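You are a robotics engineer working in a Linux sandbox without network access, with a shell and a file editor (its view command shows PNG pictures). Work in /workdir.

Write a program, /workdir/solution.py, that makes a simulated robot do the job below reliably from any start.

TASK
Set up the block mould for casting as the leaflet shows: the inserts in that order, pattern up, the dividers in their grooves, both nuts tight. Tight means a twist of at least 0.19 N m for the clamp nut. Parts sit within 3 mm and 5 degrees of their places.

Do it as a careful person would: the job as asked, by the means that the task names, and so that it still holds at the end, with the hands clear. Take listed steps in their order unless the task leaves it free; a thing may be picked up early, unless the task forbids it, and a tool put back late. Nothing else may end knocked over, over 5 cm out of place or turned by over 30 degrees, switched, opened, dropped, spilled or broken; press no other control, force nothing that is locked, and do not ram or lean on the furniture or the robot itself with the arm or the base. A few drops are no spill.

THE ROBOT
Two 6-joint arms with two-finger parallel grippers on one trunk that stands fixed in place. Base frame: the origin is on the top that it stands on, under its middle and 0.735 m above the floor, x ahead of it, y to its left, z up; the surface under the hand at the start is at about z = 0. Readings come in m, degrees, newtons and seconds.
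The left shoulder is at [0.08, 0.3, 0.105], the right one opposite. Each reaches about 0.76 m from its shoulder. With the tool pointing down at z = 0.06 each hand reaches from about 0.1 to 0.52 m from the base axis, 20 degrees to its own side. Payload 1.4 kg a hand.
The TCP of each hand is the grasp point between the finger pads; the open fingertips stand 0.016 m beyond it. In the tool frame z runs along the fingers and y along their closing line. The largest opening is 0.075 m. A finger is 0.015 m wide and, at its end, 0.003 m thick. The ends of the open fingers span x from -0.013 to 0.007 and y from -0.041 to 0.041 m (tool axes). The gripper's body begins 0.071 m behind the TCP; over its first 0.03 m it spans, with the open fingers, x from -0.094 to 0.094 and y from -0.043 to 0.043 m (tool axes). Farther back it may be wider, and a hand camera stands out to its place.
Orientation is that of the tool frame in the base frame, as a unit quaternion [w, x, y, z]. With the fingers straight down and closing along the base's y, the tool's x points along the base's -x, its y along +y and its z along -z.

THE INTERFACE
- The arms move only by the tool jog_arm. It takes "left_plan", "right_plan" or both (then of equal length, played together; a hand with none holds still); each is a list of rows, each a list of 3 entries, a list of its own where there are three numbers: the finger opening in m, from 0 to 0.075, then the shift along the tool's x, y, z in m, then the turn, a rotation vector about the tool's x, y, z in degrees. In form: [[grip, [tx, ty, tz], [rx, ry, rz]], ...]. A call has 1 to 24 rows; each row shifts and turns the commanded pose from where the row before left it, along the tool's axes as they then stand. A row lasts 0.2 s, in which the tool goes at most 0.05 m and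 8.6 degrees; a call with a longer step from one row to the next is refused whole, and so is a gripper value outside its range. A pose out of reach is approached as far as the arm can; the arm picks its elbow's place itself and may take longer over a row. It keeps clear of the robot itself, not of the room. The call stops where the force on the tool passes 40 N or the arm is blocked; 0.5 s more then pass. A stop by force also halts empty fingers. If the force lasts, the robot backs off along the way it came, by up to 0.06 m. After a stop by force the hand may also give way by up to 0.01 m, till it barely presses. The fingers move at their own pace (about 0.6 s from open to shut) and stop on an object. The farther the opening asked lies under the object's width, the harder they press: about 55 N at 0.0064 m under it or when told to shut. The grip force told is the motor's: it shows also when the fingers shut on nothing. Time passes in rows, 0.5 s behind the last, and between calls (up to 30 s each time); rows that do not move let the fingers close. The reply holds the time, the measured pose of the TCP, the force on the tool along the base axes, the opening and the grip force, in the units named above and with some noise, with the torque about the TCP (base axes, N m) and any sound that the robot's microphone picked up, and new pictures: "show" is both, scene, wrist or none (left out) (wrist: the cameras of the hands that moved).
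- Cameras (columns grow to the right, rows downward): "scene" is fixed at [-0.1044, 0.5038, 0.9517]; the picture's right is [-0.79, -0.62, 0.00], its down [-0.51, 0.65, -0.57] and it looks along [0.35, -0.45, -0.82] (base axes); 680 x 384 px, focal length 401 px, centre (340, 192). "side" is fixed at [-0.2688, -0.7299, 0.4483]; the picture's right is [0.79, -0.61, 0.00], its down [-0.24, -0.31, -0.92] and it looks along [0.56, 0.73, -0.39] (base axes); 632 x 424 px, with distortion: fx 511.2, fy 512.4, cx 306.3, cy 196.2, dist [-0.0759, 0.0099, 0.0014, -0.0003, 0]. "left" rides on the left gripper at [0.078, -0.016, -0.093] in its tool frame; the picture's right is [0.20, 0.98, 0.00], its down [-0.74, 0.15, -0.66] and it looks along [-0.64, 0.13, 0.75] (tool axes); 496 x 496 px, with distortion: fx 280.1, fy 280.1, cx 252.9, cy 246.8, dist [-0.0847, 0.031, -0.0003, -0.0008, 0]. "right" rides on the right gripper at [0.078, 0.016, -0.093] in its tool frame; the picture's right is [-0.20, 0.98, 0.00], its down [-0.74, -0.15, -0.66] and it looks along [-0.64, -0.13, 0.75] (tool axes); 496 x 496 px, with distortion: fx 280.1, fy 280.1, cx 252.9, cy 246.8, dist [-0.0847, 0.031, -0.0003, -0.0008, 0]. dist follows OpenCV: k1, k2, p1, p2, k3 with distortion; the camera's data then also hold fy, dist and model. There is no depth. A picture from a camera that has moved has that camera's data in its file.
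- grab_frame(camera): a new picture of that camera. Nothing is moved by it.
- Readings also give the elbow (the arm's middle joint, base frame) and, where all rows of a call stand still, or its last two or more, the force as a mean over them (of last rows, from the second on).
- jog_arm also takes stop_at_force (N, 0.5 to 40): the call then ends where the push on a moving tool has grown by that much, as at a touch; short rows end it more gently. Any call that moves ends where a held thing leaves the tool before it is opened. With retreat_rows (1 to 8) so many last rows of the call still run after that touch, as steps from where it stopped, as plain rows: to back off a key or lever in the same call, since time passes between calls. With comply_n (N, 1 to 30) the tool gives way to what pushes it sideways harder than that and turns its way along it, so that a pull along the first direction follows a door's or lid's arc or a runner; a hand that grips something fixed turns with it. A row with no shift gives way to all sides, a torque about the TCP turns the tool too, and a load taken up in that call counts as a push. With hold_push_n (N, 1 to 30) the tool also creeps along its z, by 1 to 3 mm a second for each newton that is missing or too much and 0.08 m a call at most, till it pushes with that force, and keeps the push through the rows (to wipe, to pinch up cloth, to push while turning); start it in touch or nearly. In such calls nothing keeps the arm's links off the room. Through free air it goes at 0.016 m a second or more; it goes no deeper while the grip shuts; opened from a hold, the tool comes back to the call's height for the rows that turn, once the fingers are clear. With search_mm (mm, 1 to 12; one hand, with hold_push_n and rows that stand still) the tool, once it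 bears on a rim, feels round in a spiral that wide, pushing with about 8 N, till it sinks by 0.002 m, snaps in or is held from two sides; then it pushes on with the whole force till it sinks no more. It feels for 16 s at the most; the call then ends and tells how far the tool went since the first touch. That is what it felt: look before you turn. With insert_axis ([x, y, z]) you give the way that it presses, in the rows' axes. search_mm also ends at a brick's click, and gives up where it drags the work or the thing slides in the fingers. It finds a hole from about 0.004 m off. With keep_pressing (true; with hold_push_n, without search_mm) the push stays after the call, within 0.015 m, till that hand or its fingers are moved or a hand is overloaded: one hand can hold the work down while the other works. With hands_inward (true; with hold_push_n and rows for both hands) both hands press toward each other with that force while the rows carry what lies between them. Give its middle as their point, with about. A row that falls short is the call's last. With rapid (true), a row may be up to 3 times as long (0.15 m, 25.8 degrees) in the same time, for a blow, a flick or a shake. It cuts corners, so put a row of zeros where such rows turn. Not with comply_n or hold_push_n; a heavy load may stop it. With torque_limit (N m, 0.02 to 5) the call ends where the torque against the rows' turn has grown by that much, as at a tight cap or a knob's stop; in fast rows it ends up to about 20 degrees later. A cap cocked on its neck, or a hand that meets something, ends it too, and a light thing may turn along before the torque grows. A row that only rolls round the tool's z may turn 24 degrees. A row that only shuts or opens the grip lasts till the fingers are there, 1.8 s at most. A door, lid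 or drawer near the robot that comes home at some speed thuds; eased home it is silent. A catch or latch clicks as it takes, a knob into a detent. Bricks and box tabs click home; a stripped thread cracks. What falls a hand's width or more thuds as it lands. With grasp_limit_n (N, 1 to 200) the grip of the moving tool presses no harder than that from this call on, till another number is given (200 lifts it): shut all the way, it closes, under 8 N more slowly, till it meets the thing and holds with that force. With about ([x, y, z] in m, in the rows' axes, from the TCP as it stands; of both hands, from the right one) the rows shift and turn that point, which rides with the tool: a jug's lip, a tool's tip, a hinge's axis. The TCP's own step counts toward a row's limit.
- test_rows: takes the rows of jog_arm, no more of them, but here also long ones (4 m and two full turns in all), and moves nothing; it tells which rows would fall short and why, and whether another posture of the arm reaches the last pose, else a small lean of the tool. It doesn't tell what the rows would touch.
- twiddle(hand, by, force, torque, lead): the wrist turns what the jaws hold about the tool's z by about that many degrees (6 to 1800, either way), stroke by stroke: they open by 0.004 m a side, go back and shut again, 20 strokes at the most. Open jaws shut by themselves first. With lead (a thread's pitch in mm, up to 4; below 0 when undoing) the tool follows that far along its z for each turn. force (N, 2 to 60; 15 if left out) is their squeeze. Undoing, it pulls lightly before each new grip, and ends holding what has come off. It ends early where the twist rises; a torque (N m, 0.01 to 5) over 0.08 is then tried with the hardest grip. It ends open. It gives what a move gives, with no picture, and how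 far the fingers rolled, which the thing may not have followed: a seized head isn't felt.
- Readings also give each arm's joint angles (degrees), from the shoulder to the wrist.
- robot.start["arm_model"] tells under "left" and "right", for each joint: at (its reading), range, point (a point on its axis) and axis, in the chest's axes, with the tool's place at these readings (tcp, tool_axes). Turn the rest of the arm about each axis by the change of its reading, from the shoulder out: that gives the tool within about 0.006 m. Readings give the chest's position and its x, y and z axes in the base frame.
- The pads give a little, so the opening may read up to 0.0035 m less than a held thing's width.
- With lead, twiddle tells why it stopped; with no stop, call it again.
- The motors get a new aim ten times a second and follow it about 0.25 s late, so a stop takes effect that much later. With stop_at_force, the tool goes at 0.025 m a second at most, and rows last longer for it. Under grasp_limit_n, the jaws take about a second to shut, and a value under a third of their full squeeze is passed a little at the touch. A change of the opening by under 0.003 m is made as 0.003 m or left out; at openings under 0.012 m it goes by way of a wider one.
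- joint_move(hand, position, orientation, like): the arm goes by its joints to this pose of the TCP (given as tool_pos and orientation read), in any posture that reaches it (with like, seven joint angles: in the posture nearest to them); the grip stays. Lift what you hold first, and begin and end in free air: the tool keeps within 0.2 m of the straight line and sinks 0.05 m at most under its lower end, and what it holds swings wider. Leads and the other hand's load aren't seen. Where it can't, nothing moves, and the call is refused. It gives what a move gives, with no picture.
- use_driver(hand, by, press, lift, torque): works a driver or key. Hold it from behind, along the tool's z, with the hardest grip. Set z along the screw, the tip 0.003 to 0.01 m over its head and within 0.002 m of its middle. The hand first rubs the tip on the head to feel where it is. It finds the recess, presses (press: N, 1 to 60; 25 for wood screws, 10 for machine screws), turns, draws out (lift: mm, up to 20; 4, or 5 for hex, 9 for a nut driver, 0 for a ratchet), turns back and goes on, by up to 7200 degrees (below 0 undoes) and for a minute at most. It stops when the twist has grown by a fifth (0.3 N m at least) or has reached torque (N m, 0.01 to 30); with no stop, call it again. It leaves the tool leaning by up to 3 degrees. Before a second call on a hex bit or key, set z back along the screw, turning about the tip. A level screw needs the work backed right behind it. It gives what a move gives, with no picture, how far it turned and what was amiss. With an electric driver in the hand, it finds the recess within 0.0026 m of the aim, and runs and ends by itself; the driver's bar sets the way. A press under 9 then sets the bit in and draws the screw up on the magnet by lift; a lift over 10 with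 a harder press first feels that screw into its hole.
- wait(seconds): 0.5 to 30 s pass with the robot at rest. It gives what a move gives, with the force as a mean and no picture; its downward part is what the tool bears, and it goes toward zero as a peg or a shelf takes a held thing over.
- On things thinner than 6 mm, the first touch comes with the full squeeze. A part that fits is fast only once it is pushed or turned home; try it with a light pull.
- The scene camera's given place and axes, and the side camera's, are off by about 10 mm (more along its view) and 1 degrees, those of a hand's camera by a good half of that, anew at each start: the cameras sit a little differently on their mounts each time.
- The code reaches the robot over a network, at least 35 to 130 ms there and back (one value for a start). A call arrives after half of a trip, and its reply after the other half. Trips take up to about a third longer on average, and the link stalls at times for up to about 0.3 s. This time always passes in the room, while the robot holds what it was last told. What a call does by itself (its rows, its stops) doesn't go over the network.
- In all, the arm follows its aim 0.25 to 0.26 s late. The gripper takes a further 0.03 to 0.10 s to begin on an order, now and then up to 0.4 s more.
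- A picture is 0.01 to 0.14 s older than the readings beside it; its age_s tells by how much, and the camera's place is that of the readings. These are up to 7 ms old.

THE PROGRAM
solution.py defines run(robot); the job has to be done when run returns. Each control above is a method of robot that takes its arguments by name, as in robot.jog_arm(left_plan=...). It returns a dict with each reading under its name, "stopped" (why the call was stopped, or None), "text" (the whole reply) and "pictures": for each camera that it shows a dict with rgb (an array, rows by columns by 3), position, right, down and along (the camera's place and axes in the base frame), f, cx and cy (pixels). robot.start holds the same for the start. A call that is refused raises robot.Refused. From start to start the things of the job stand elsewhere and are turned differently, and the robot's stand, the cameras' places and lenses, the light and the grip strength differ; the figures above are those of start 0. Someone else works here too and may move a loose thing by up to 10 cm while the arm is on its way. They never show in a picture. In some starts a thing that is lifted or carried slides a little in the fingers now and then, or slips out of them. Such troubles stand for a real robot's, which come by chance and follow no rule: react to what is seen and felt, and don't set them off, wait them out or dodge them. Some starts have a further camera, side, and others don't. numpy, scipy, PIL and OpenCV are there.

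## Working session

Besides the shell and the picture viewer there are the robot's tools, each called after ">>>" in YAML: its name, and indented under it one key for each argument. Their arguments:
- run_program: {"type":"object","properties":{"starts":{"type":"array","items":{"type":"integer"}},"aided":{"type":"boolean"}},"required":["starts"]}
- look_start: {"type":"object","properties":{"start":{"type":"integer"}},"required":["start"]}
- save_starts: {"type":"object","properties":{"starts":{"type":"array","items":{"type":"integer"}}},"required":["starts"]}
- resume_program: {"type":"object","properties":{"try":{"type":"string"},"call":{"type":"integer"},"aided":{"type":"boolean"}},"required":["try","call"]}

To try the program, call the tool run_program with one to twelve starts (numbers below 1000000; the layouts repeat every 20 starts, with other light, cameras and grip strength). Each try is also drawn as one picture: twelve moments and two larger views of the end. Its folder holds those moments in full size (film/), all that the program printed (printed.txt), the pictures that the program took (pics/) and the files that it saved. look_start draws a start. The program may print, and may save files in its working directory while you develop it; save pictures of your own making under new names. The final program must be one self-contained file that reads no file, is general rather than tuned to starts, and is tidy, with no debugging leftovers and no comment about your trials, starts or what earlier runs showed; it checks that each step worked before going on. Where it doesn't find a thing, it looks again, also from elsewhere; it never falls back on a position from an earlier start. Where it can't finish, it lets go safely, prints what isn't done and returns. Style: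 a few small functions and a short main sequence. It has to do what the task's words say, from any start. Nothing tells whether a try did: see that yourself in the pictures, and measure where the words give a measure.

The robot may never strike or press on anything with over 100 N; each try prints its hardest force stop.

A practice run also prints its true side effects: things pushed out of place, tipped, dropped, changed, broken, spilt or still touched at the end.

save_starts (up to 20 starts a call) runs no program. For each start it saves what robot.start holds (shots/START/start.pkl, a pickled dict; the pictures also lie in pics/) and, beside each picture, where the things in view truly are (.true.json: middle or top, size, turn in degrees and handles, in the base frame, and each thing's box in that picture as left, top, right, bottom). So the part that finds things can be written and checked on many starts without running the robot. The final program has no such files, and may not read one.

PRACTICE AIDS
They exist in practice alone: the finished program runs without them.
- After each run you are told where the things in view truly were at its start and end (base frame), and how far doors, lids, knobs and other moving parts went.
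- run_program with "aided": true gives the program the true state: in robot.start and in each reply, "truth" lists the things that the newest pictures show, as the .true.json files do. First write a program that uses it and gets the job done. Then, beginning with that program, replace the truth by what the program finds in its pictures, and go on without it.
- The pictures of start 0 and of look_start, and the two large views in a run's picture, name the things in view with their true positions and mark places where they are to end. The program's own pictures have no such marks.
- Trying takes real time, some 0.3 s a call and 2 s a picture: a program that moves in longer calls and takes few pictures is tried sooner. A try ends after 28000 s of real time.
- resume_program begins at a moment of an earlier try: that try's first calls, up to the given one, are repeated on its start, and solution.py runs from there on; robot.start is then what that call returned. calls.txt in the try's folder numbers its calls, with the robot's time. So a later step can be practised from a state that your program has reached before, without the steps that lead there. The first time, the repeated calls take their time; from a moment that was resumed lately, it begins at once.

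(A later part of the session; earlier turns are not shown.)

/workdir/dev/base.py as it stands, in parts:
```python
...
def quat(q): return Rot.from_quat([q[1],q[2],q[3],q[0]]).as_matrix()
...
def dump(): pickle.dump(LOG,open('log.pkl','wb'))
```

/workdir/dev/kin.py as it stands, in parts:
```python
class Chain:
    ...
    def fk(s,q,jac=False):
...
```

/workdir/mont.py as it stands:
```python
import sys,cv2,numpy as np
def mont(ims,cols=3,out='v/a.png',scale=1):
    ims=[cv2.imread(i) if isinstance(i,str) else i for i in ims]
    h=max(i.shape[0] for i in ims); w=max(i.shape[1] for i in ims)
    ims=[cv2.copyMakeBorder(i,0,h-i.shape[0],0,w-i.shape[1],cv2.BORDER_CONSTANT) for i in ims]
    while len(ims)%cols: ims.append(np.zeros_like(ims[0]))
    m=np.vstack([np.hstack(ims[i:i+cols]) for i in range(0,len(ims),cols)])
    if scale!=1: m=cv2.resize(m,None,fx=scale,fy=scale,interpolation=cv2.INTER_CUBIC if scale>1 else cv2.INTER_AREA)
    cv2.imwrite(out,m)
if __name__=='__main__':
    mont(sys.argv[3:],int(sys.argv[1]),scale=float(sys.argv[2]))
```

View /workdir/v/a.png

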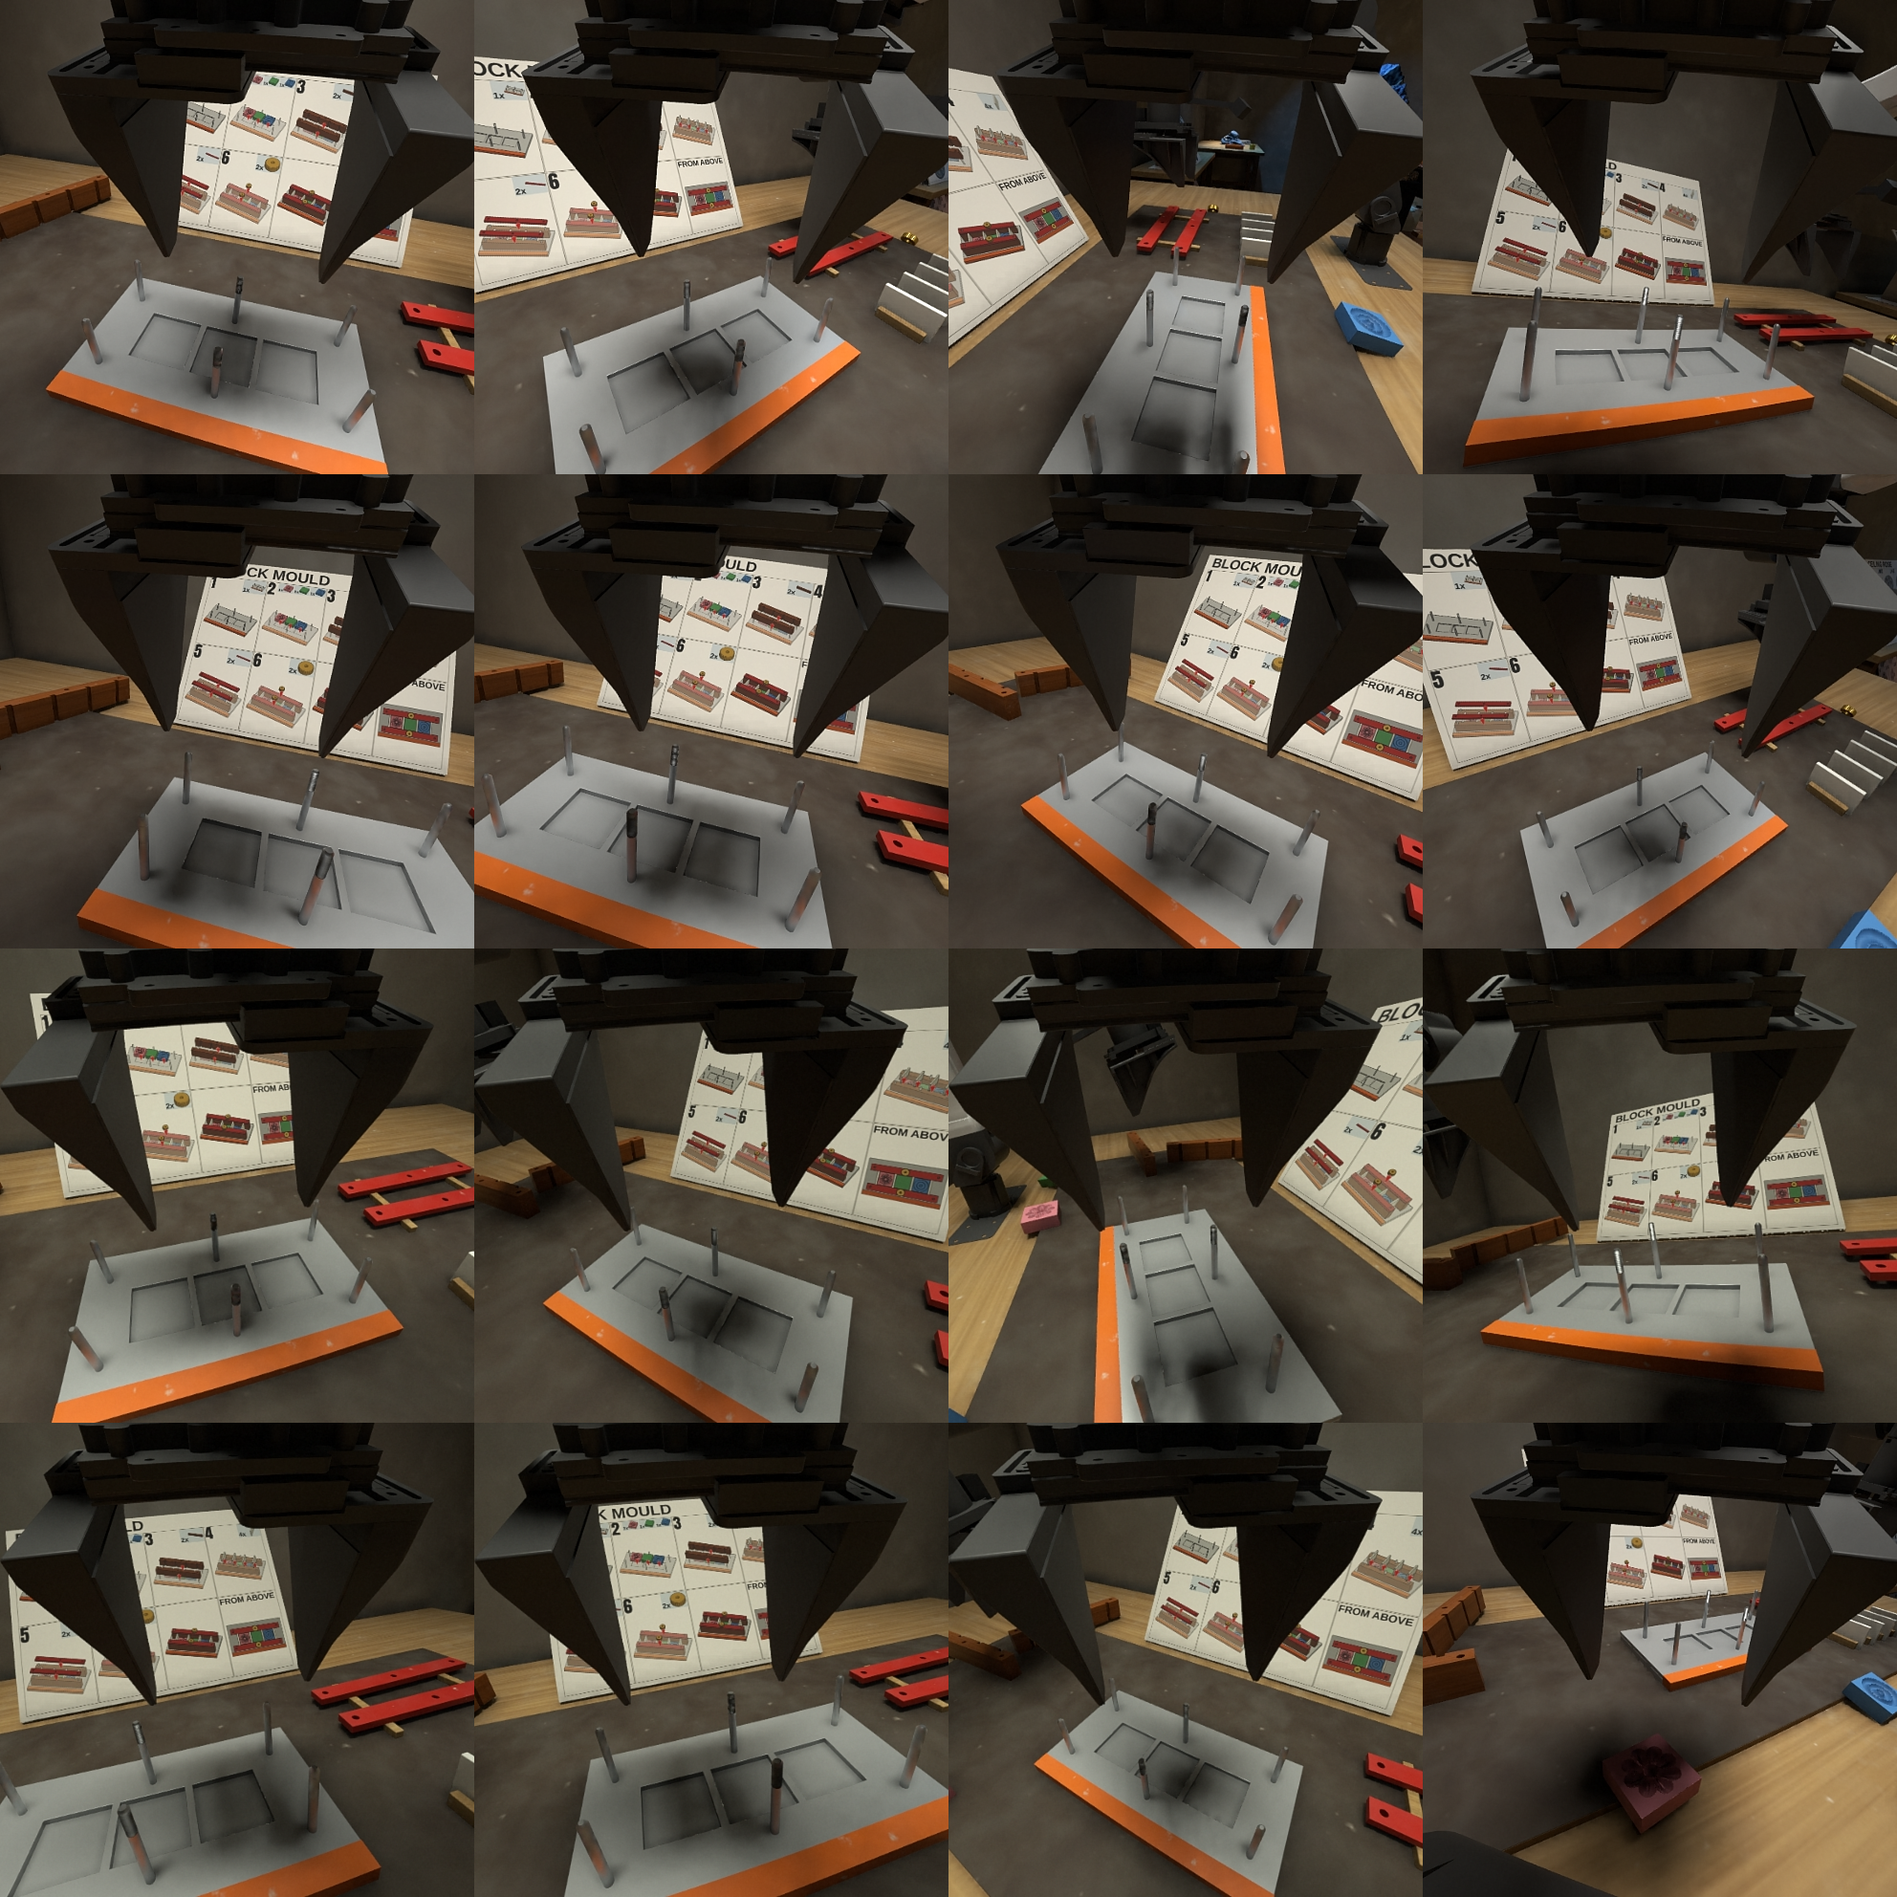

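View /workdir/v/b.png

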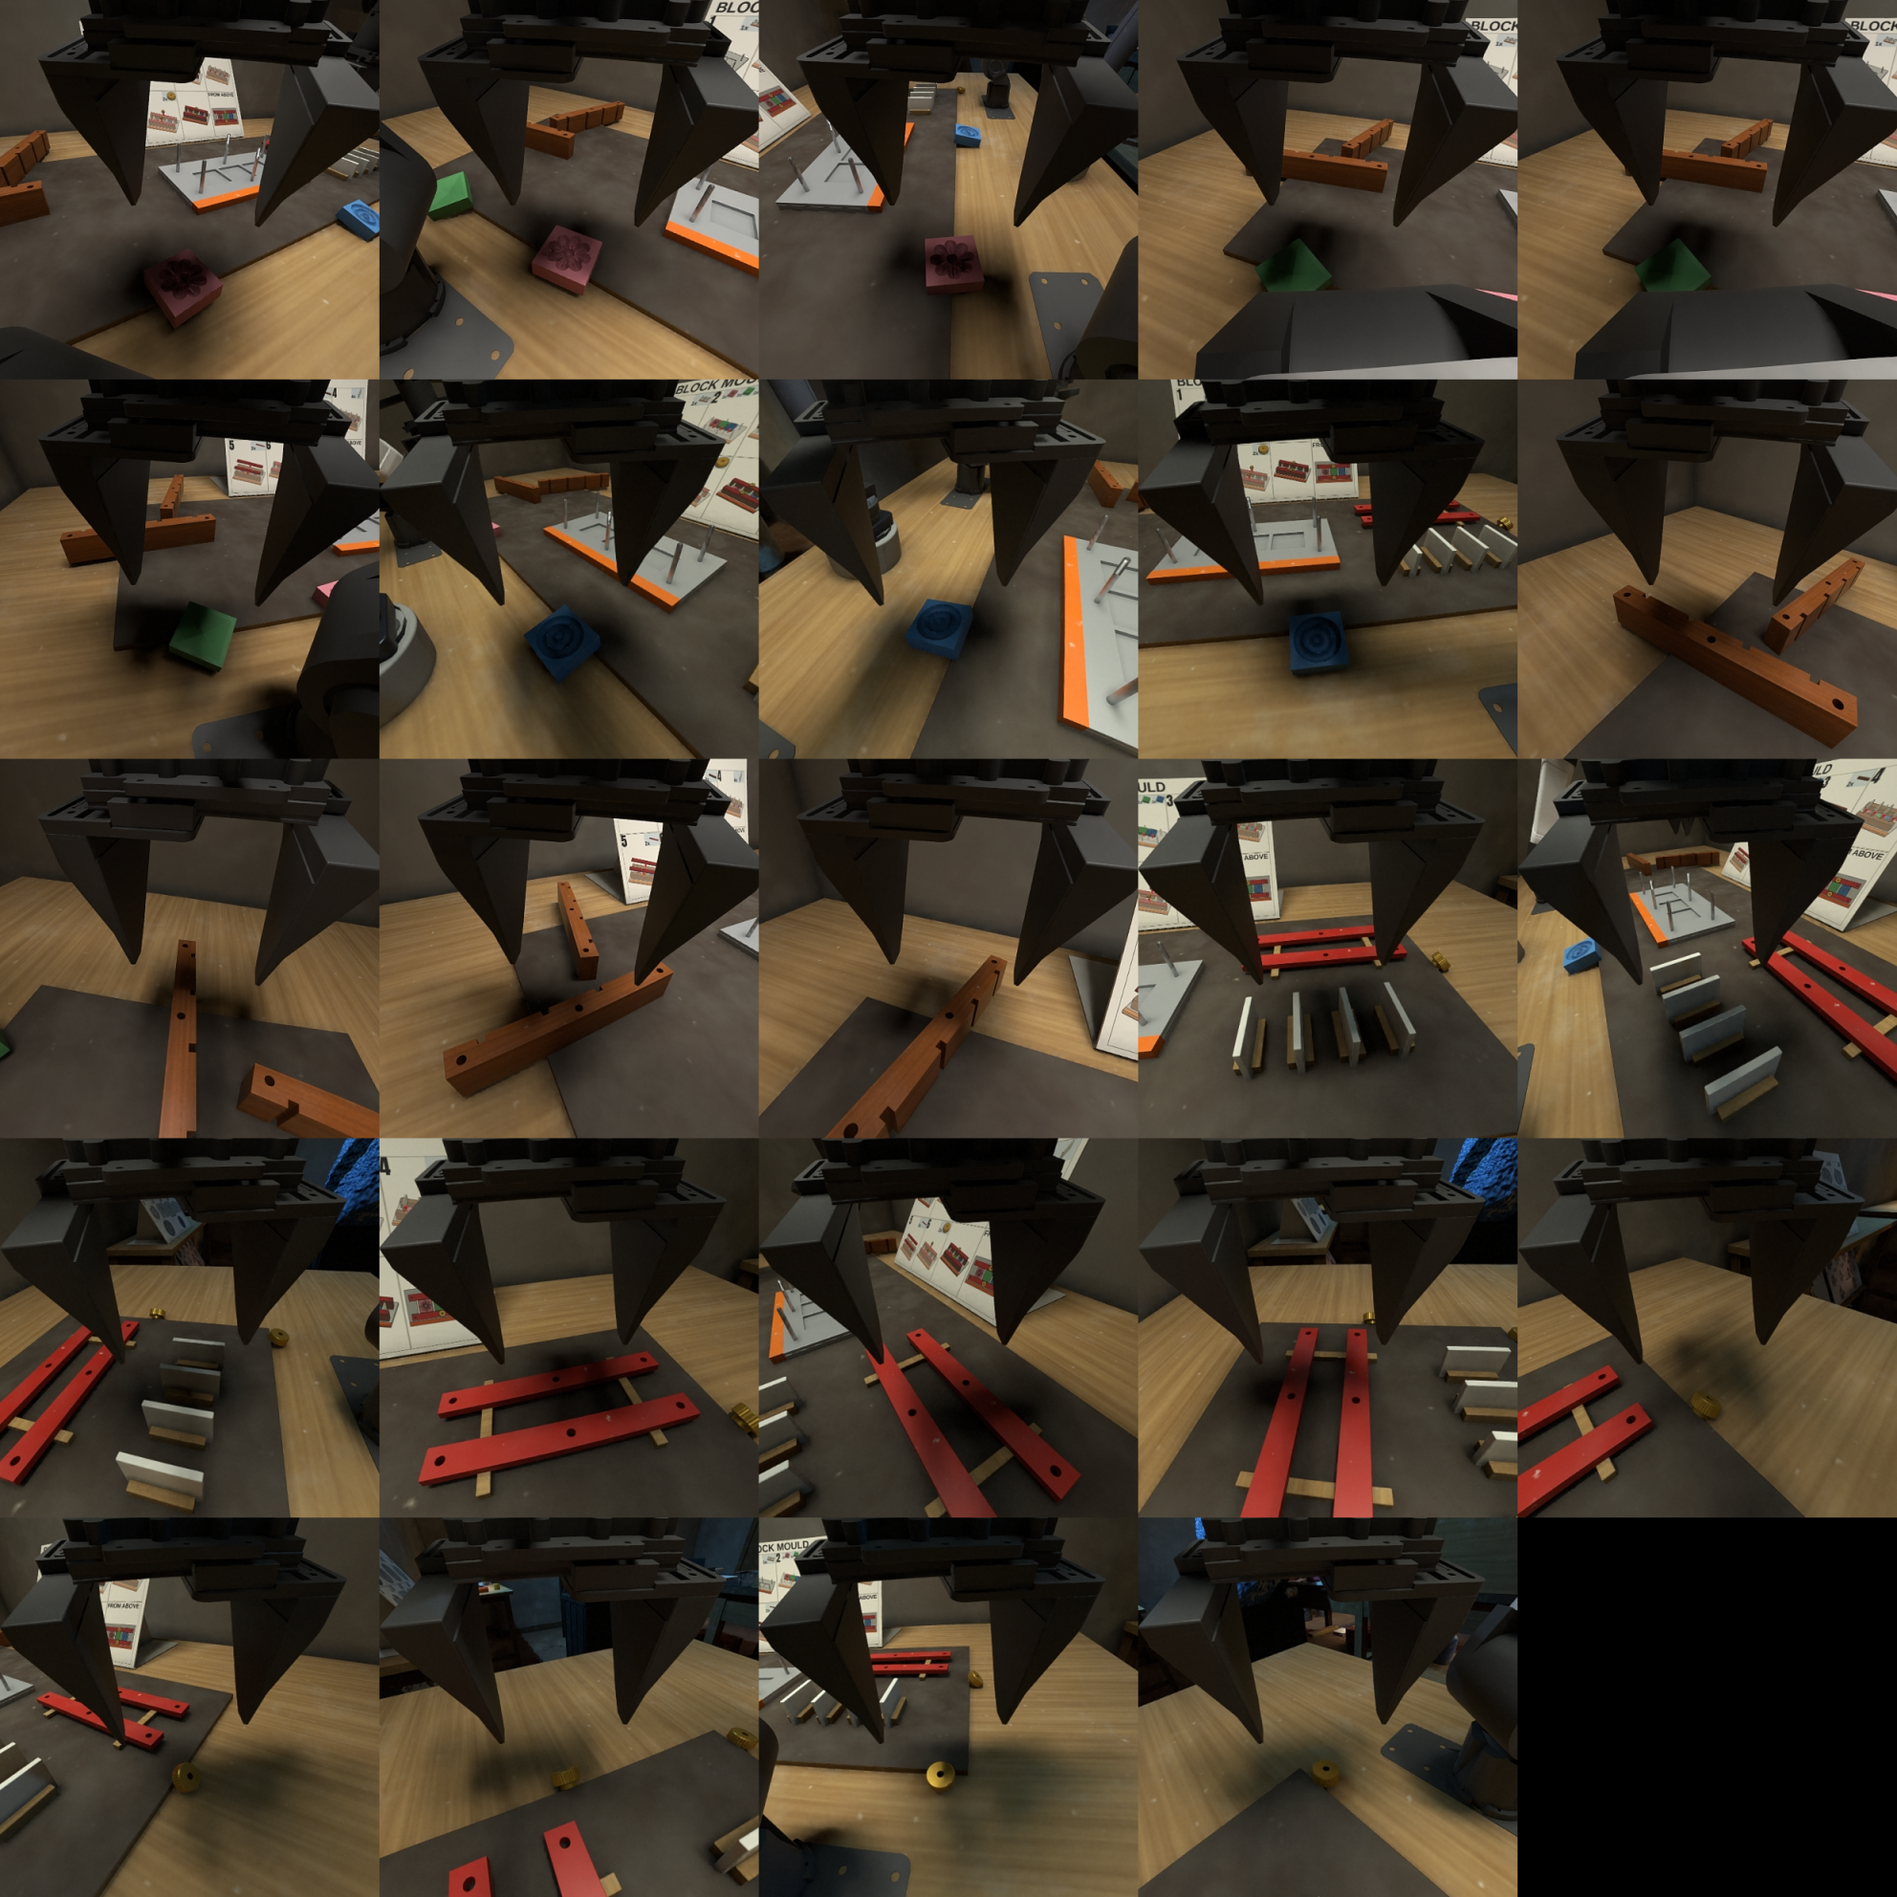

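```bash
cd /workdir; cat > fit0.py <<'E'
exec(open('dev/base.py').read());exec(open('dev/kin.py').read())
from scipy.optimize import least_squares
from scipy import ndimage as ni
from mont import mont
K=np.array([[280.1,0,252.9],[0,280.1,246.8],[0,0,1]]);D=np.array([-0.0847,0.031,-0.0003,-0.0008,0])
def T4(R,p):
    T=np.eye(4);T[:3,:3]=R;T[:3,3]=p;return T
def ex(v): return T4(Rot.from_rotvec(v[3:]).as_matrix(),v[:3])
def lg(T): return np.r_[T[:3,3],Rot.from_matrix(T[:3,:3]).as_rotvec()]
inv=np.linalg.inv
def ap(T,X): return X@T[:3,:3].T+T[:3,3]
def pj(X):
    x=X[...,0]/X[...,2];y=X[...,1]/X[...,2];r2=x*x+y*y;f=1+D[0]*r2+D[1]*r2*r2
    return np.stack([(x*f+2*D[2]*x*y+D[3]*(r2+2*x*x))*280.1+252.9,(y*f+D[2]*(r2+2*y*y)+2*D[3]*x*y)*280.1+246.8],-1)
def camT(p): return T4(Rot.from_matrix(np.array([p['right'],p['down'],p['along']]).T).as_matrix(),p['position'])
def views(path):
    log=pickle.load(open(path,'rb'));out=[];last=None
    for s,r in log:
        if 'left_tool_pos' in r: last=r
        if 'taken' in r:
            p=r['pictures'][s]
            out.append(dict(side=s,rgb=p['rgb'],C=camT(p),q=np.array(last[s+'_joint angles'])[[0,1,3,4,5,6]],tool=T4(quat(last[s+'_orientation']),last[s+'_tool_pos']),w=last[s+'_width'],truth=r.get('truth')))
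    return log[0][1],out
def seg(a,b,n=None):
    a=np.array(a,float);b=np.array(b,float);n=n or max(2,int(np.linalg.norm(b-a)/0.004))
    t=(np.arange(n)+.5)/n
    return np.c_[a+t[:,None]*(b-a),np.tile((b-a)/np.linalg.norm(b-a),(n,1))]
def measure(img,uv,nr,k):
    s=np.arange(-k,k+.01,.5);tg=nr[:,::-1]*[1,-1]
    pr=0
    for o in (-1.5,0,1.5):
        xy=(uv+o*tg)[:,None]+s[None,:,None]*nr[:,None]
        pr=pr+cv2.remap(img,xy.astype(np.float32),None,cv2.INTER_CUBIC,borderMode=cv2.BORDER_REPLICATE)/3
    g=np.linalg.norm(ni.gaussian_filter1d(pr,1.5,axis=1,order=1),axis=2)
    i=g[:,1:-1].argmax(1)+1;n=np.arange(len(i));a,b,c=g[n,i-1],g[n,i],g[n,i+1]
    return s[i]+.5*np.clip(.5*(a-c)/(a-2*b+c-1e-9),-1,1),b
def normals(T,E):
    X=ap(T,E[:,:3]);uv=pj(X);t=pj(ap(T,E[:,:3]+1e-4*E[:,3:6]))-uv;t/=np.linalg.norm(t,axis=1)[:,None]
    return uv,t[:,::-1]*[1,-1]
def refine(img,T,E,ks=(10,6,3,2,2),ok=None):
    for k in ks:
        uv,nr=normals(T,E);m=(uv>4).all(1)&(uv<492).all(1)
        if ok is not None: m&=ok(uv)
        uv,nr,P=uv[m],nr[m],E[m,:3]
        d,g=measure(img,uv,nr,k);tar=uv+d[:,None]*nr
        f=lambda v:((pj(ap(T@ex(v),P))-tar)*nr).sum(1)
        r=least_squares(f,np.zeros(6),loss='cauchy',f_scale=k/8,x_scale=0.01);T=T@ex(r.x)
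    return T,np.median(np.abs(r.fun))
E
cat > t.py <<'E'
exec(open('fit0.py').read())
st,V=views('runs/004_start0/log.pkl')
B=T4(np.eye(3),[0.33,0.01,0.021])
E=np.vstack([seg([.07,-.125,0],[.07,.125,0]),seg([-.07,.125,0],[.07,.125,0]),seg([-.07,-.125,0],[.07,-.125,0]),seg([-.07,-.125,0],[-.07,.125,0])])
ims=[]
for v in V[:15]:
    img=v['rgb'].astype(np.float32)
    T=inv(v['C'])@B
    im=v['rgb'][...,::-1].copy()
    for u in pj(ap(T,E[:,:3])): cv2.circle(im,tuple(np.int32(u)),1,(0,255,0),-1)
    ims.append(im[:260])
mont(ims[::2],4)
E
python3 t.py
```

```text
(no output)
```

View /workdir/v/a.png

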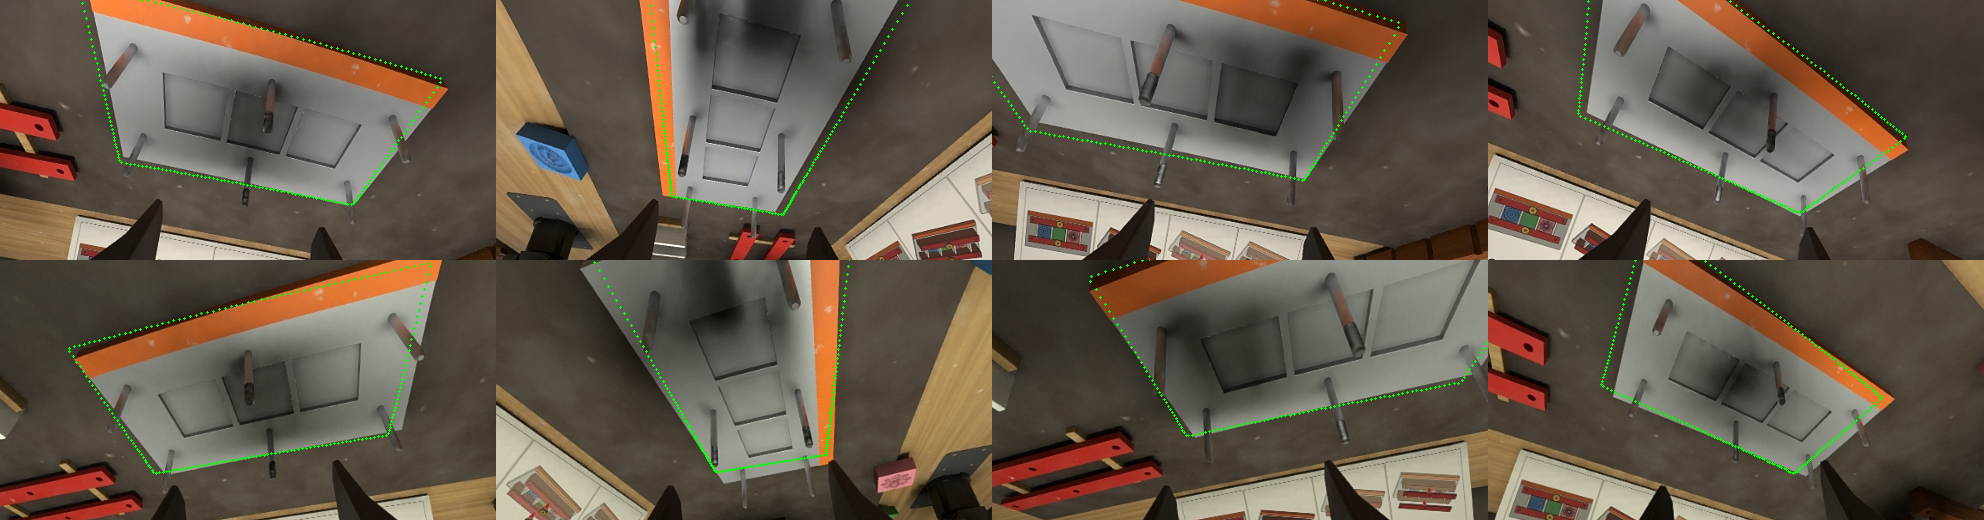

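```bash
cd /workdir; cat > t.py <<'E'
exec(open('fit0.py').read())
st,V=views('runs/004_start0/log.pkl')
B=T4(np.eye(3),[0.33,0.01,0.021])
E=np.vstack([seg([.07,-.125,0],[.07,.125,0]),seg([-.07,.125,0],[.07,.125,0]),seg([-.07,-.125,0],[.07,-.125,0]),seg([-.07,-.125,0],[-.07,.125,0])])
ims=[]
x,y=np.meshgrid(np.arange(-.08,.08,.00025),np.arange(-.135,.135,.00025),indexing='ij')
G=np.stack([x,y,0*x],-1)
Ts=[]
for v in V[:15]:
    img=v['rgb'].astype(np.float32)
    T=inv(v['C'])@B
    T,e=refine(img,T,E,(22,12,6,3,2,2))
    Ts.append(T)
    d=inv(v['C'])@B@inv(T)
    print(v['side'],round(e,2),np.round(lg(d)[:3]*1000,1),np.round(np.degrees(lg(d)[3:]),2))
    ims.append(cv2.remap(img,pj(ap(T,G)).astype(np.float32),None,cv2.INTER_CUBIC))
pickle.dump(Ts,open('Ts.pkl','wb'))
m=np.median(ims,0)[...,::-1].clip(0,255).astype(np.uint8)
mont([m],1,scale=1.5)
g=cv2.GaussianBlur(m.astype(np.float32),(0,0),1)
pr=g[:,460:500].mean(1).sum(1);d=np.abs(np.gradient(pr));from scipy.signal import find_peaks
print('x',[(round(x[i,0]*1000,2),int(d[i])) for i in find_peaks(d,height=3)[0]])
pr=g[290:350].mean(0).sum(1);d=np.abs(np.gradient(pr))
print('y',[(round(y[0,i]*1000,2),int(d[i])) for i in find_peaks(d,height=3)[0]])
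E
python3 t.py
```

```text
left 0.05 [-1.6 -7.6 -4.5] [-1.97  0.4  -1.93]
left 0.04 [-5.4 -4.9 -1.8] [-2.22  1.4  -0.24]
left 0.04 [-3.7  1.4  2.3] [-0.27  2.11  1.29]
left 0.05 [-4.5 -2.4 -5.7] [-2.2   0.98 -1.04]
left 0.05 [-2.2 -5.  -6.9] [-2.05  0.42 -1.74]
left 0.04 [-1.5 -7.1 -5.9] [-1.9   0.41 -2.08]
left 0.03 [ 0.3 -8.2 -6.9] [-1.51  0.02 -2.61]
left 0.04 [-6.3 -5.4 -1.4] [-2.24  1.42 -0.25]
right 0.05 [ 7.3 -8.4  1. ] [-1.86 -3.49  1.23]
right 0.05 [ 9.2 -6.2 -2.5] [-0.18 -3.73  0.61]
right 0.04 [10.7 -2.5 -2.3] [ 1.53 -3.32  1.42]
right 0.06 [ 3.9 -8.  -3.6] [-1.   -3.02  0.39]
right 0.05 [ 5.5 -8.  -1.9] [-1.91 -2.9   1.1 ]
right 0.04 [ 5.6 -8.8  0.5] [-1.97 -3.22  1.15]
right 0.05 [10.2 -6.2 -1.8] [-0.28 -3.85  0.66]
x [(np.float64(-73.75), 7), (np.float64(-70.0), 52), (np.float64(-68.5), 4), (np.float64(-53.75), 19), (np.float64(-39.5), 4), (np.float64(-36.75), 6), (np.float64(-25.25), 8), (np.float64(16.75), 5), (np.float64(21.25), 12), (np.float64(23.25), 4), (np.float64(25.0), 39), (np.float64(26.75), 6), (np.float64(69.75), 30)]
y [(np.float64(-125.0), 48), (np.float64(-97.75), 3), (np.float64(-82.75), 3), (np.float64(-81.5), 41), (np.float64(-77.5), 12), (np.float64(-75.25), 14), (np.float64(-74.0), 4), (np.float64(-34.5), 3), (np.float64(-30.5), 13), (np.float64(-25.25), 23), (np.float64(-22.25), 6), (np.float64(3.5), 3), (np.float64(21.25), 4), (np.float64(22.5), 8), (np.float64(23.75), 7), (np.float64(25.0), 25), (np.float64(30.5), 10), (np.float64(31.5), 3), (np.float64(32.75), 12), (np.float64(74.5), 3), (np.float64(77.75), 24), (np.float64(81.0), 29), (np.float64(97.5), 3), (np.float64(125.0), 42)]
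```

View /workdir/v/a.png

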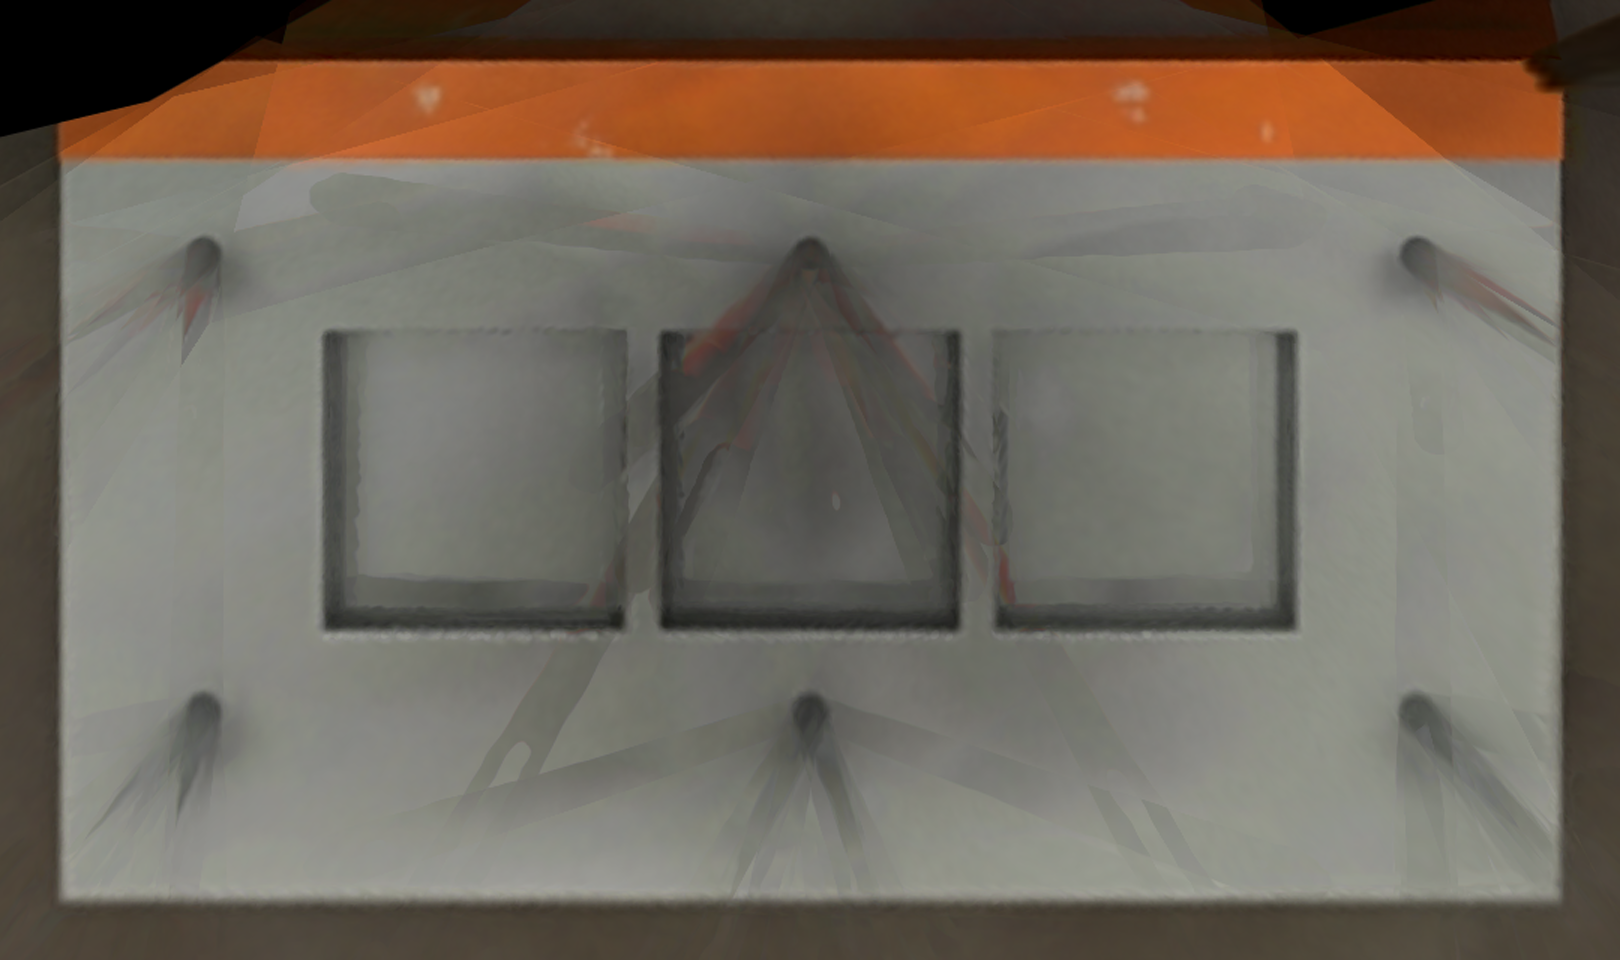

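```bash
cd /workdir; cat >> fit0.py <<'E'
def rect(v,T,o,a,b,ra,rb,res=0.0001,grid=0.005,gain=1):
    u,w=np.meshgrid(np.arange(*ra,res),np.arange(rb[1],rb[0],-res))
    G=np.array(o)+u[...,None]*np.array(a)+w[...,None]*np.array(b)
    im=cv2.remap(v['rgb'][...,::-1].astype(np.float32)*gain,pj(ap(T,G)).astype(np.float32),None,cv2.INTER_CUBIC).clip(0,255).astype(np.uint8)
    if grid:
        for z in np.arange(np.ceil(rb[0]/grid)*grid,rb[1],grid):
            r=int(round((rb[1]-z)/res));cv2.line(im,(0,r),(12,r),(0,255,0),1);cv2.putText(im,str(round(z*1000)),(14,r+4),0,.35,(0,255,0))
        for z in np.arange(np.ceil(ra[0]/grid)*grid,ra[1],grid):
            r=int(round((z-ra[0])/res));cv2.line(im,(r,0),(r,10),(0,255,0),1);cv2.putText(im,str(round(z*1000)),(r-6,22),0,.3,(0,255,0))
    return im
E
cat > t.py <<'E'
exec(open('fit0.py').read())
st,V=views('runs/004_start0/log.pkl');Ts=pickle.load(open('Ts.pkl','rb'))
ims=[]
for i in (3,11):
  for P in ([-.038,.101,0],[-.038,0,0],[.038,0,0],[-.038,-.101,0]):
    c=inv(Ts[i])[:3,3]-P;a=np.cross([0,0,1],c);a/=np.linalg.norm(a)
    ims.append(rect(V[i],Ts[i],P,a,[0,0,1],(-.009,.009),(-.005,.068)))
ims.append(rect(V[3],Ts[3],[-.07,.06,0],[0,1,0],[0,0,1],(-.009,.009),(-.02,.053)))
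ims.append(rect(V[3],Ts[3],[.025,.056,0],[0,1,0],[0,0,1],(-.009,.009),(-.02,.053)))
mont(ims,10)
# error structure
B=T4(np.eye(3),[0.33,0.01,0.021])
for side,idx in (('left',range(8)),('right',range(8,15))):
    C=Chain(st,side)
    def fkT(q): p,R=C.fk(q);return T4(R,p)
    M=inv(V[idx[0]]['tool'])@V[idx[0]]['C'];print(np.round(np.mean([inv(V[i]['tool'])@V[i]['C'] for i in idx],0),5))
    def f(x):
        r=[]
        for i in idx:
            v=V[i];q=v['q']
            Cp=fkT(q+x[:6])@inv(fkT(q))@v['C']@ex(x[6:12])
            d=lg(inv(Cp)@B@inv(Ts[i]));r.append(np.r_[d[:3]*1000,np.degrees(d[3:])*3])
        return np.r_[np.ravel(r),x[:6]/30,x[6:9]*100/3,x[9:12]*20]
    r=least_squares(f,np.zeros(12));print(np.round(r.x[:6],2),np.round(r.x[6:9]*1000,1),np.round(np.degrees(r.x[9:]),2));print(np.round(r.fun[:-12].reshape(-1,6)/[1,1,1,3,3,3],2))
E
python3 t.py
```

```text
[[ 2.0241e-01 -7.3924e-01 -6.4231e-01  7.7510e-02]
 [ 9.7930e-01  1.5261e-01  1.3296e-01 -1.6550e-02]
 [-2.7000e-04 -6.5592e-01  7.5482e-01 -9.2480e-02]
 [ 0.0000e+00  0.0000e+00  0.0000e+00  1.0000e+00]]
[ 1.68 -1.13  1.57 -2.1   1.66  2.43] [ 4.4 -0.2 -2.1] [-0.1   0.46  0.15]
[[ 0.93 -0.36  1.33  0.21  0.04 -0.41]
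 [ 0.19 -0.29 -0.13 -0.15 -0.1  -0.05]
 [-0.26  0.88 -0.07 -0.12  0.24  0.39]
 [-1.49  2.53 -1.94 -0.16 -0.17  0.69]
 [ 0.16  1.36 -1.71  0.11 -0.14  0.01]
 [ 1.3  -1.12  1.77  0.13  0.07 -0.14]
 [ 0.11 -1.97  1.11  0.14  0.19 -0.28]
 [-0.92 -1.02 -0.36 -0.15 -0.14 -0.2 ]]
[[-2.0340e-01 -7.3781e-01 -6.4363e-01  7.7780e-02]
 [ 9.7909e-01 -1.5387e-01 -1.3303e-01  1.5170e-02]
 [-8.8000e-04 -6.5723e-01  7.5368e-01 -9.3170e-02]
 [ 0.0000e+00  0.0000e+00  0.0000e+00  1.0000e+00]]
[ 0.82 -0.24  1.49 -0.44  2.24  3.76] [ 1.1 -0.2 -1.9] [-0.33 -0.27 -0.2 ]
[[ 0.58 -0.15  0.49  0.14 -0.3   0.27]
 [ 0.25  0.26 -0.66  0.06  0.06 -0.01]
 [-0.46  1.34  0.41 -0.16 -0.12 -0.15]
 [-1.33 -0.43  0.32 -0.01  0.39 -0.46]
 [ 0.27  0.2  -1.01 -0.11  0.24  0.16]
 [-0.21 -0.51  1.49  0.07 -0.26  0.07]
 [ 0.9  -0.7  -1.04  0.   -0.02  0.11]]
```

View /workdir/v/a.png

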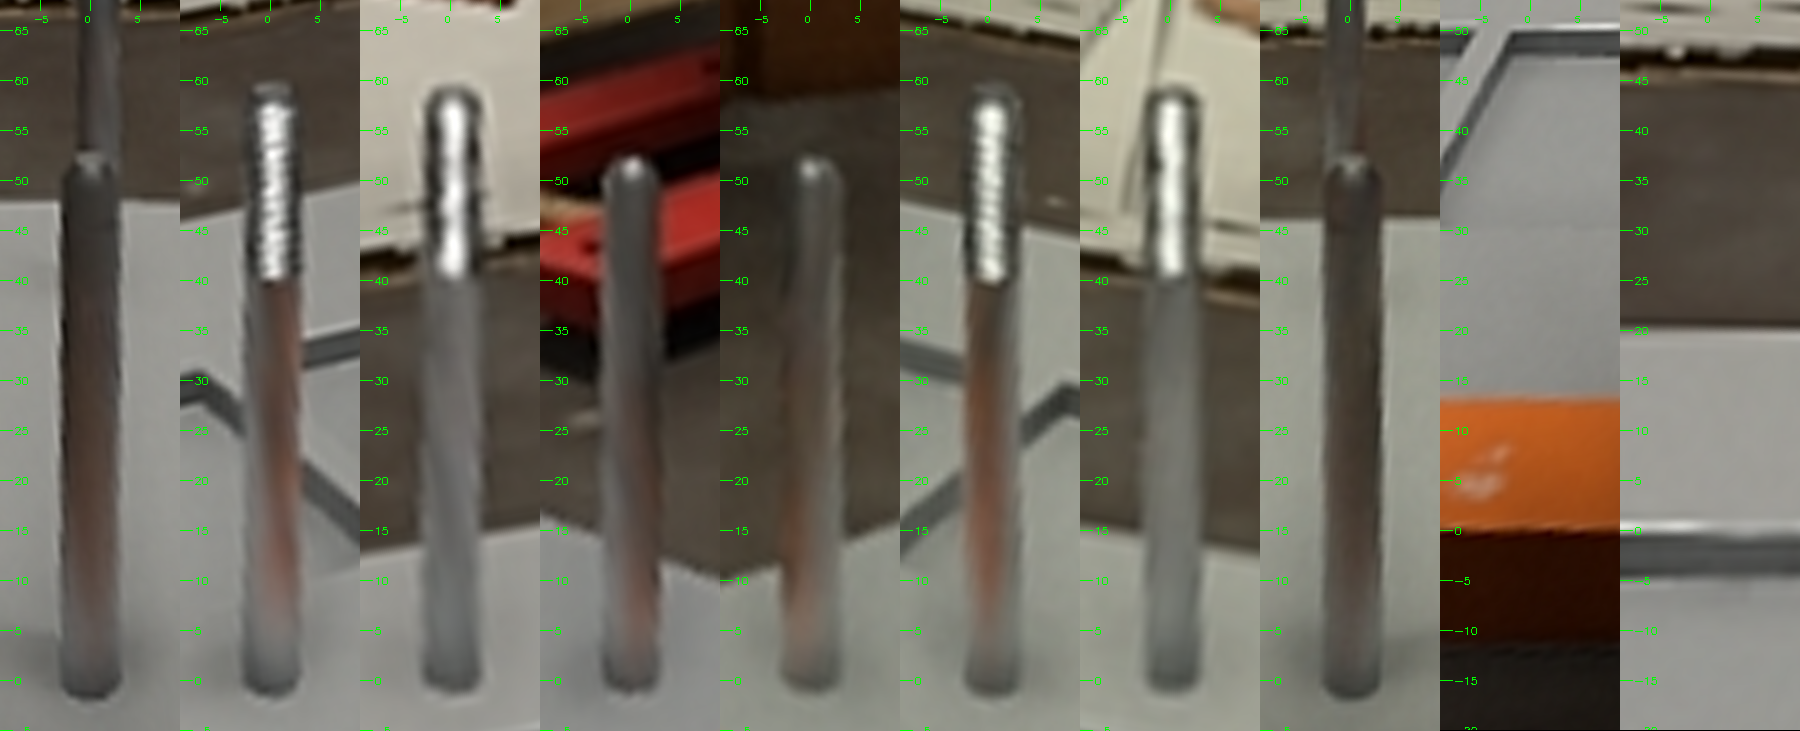

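```bash
cd /workdir; cat > t.py <<'E'
exec(open('fit0.py').read())
st,V=views('runs/004_start0/log.pkl')
def crop(i,X,r=50,z=4):
    v=V[i];u=pj(ap(inv(v['C']),np.array(X)))
    im=cv2.getRectSubPix(v['rgb'][...,::-1].copy(),(2*r,2*r),tuple(map(float,u)))[::-1,::-1]
    im=(255*(im/255.)**0.65).astype(np.uint8)
    return cv2.resize(im,(400,400),interpolation=cv2.INTER_CUBIC)
f=[.171,.205,.019];p=[.162,.373,.017];r=[.15,-.075,.014]
ims=[crop(16,f,65),crop(17,f,65),crop(20,p,65),crop(16,p,45),crop(22,r,65),crop(23,r,65)]
n1=[.355,-.449,.011];n2=[.16,-.415,.01]
ims+=[crop(i,n1,40) for i in (34,35,36)]+[crop(i,n2,40) for i in (37,38)]+[crop(28,[.26,-.27,.03],110)]
mont(ims,4)
E
python3 t.py
```

```text
(no output)
```

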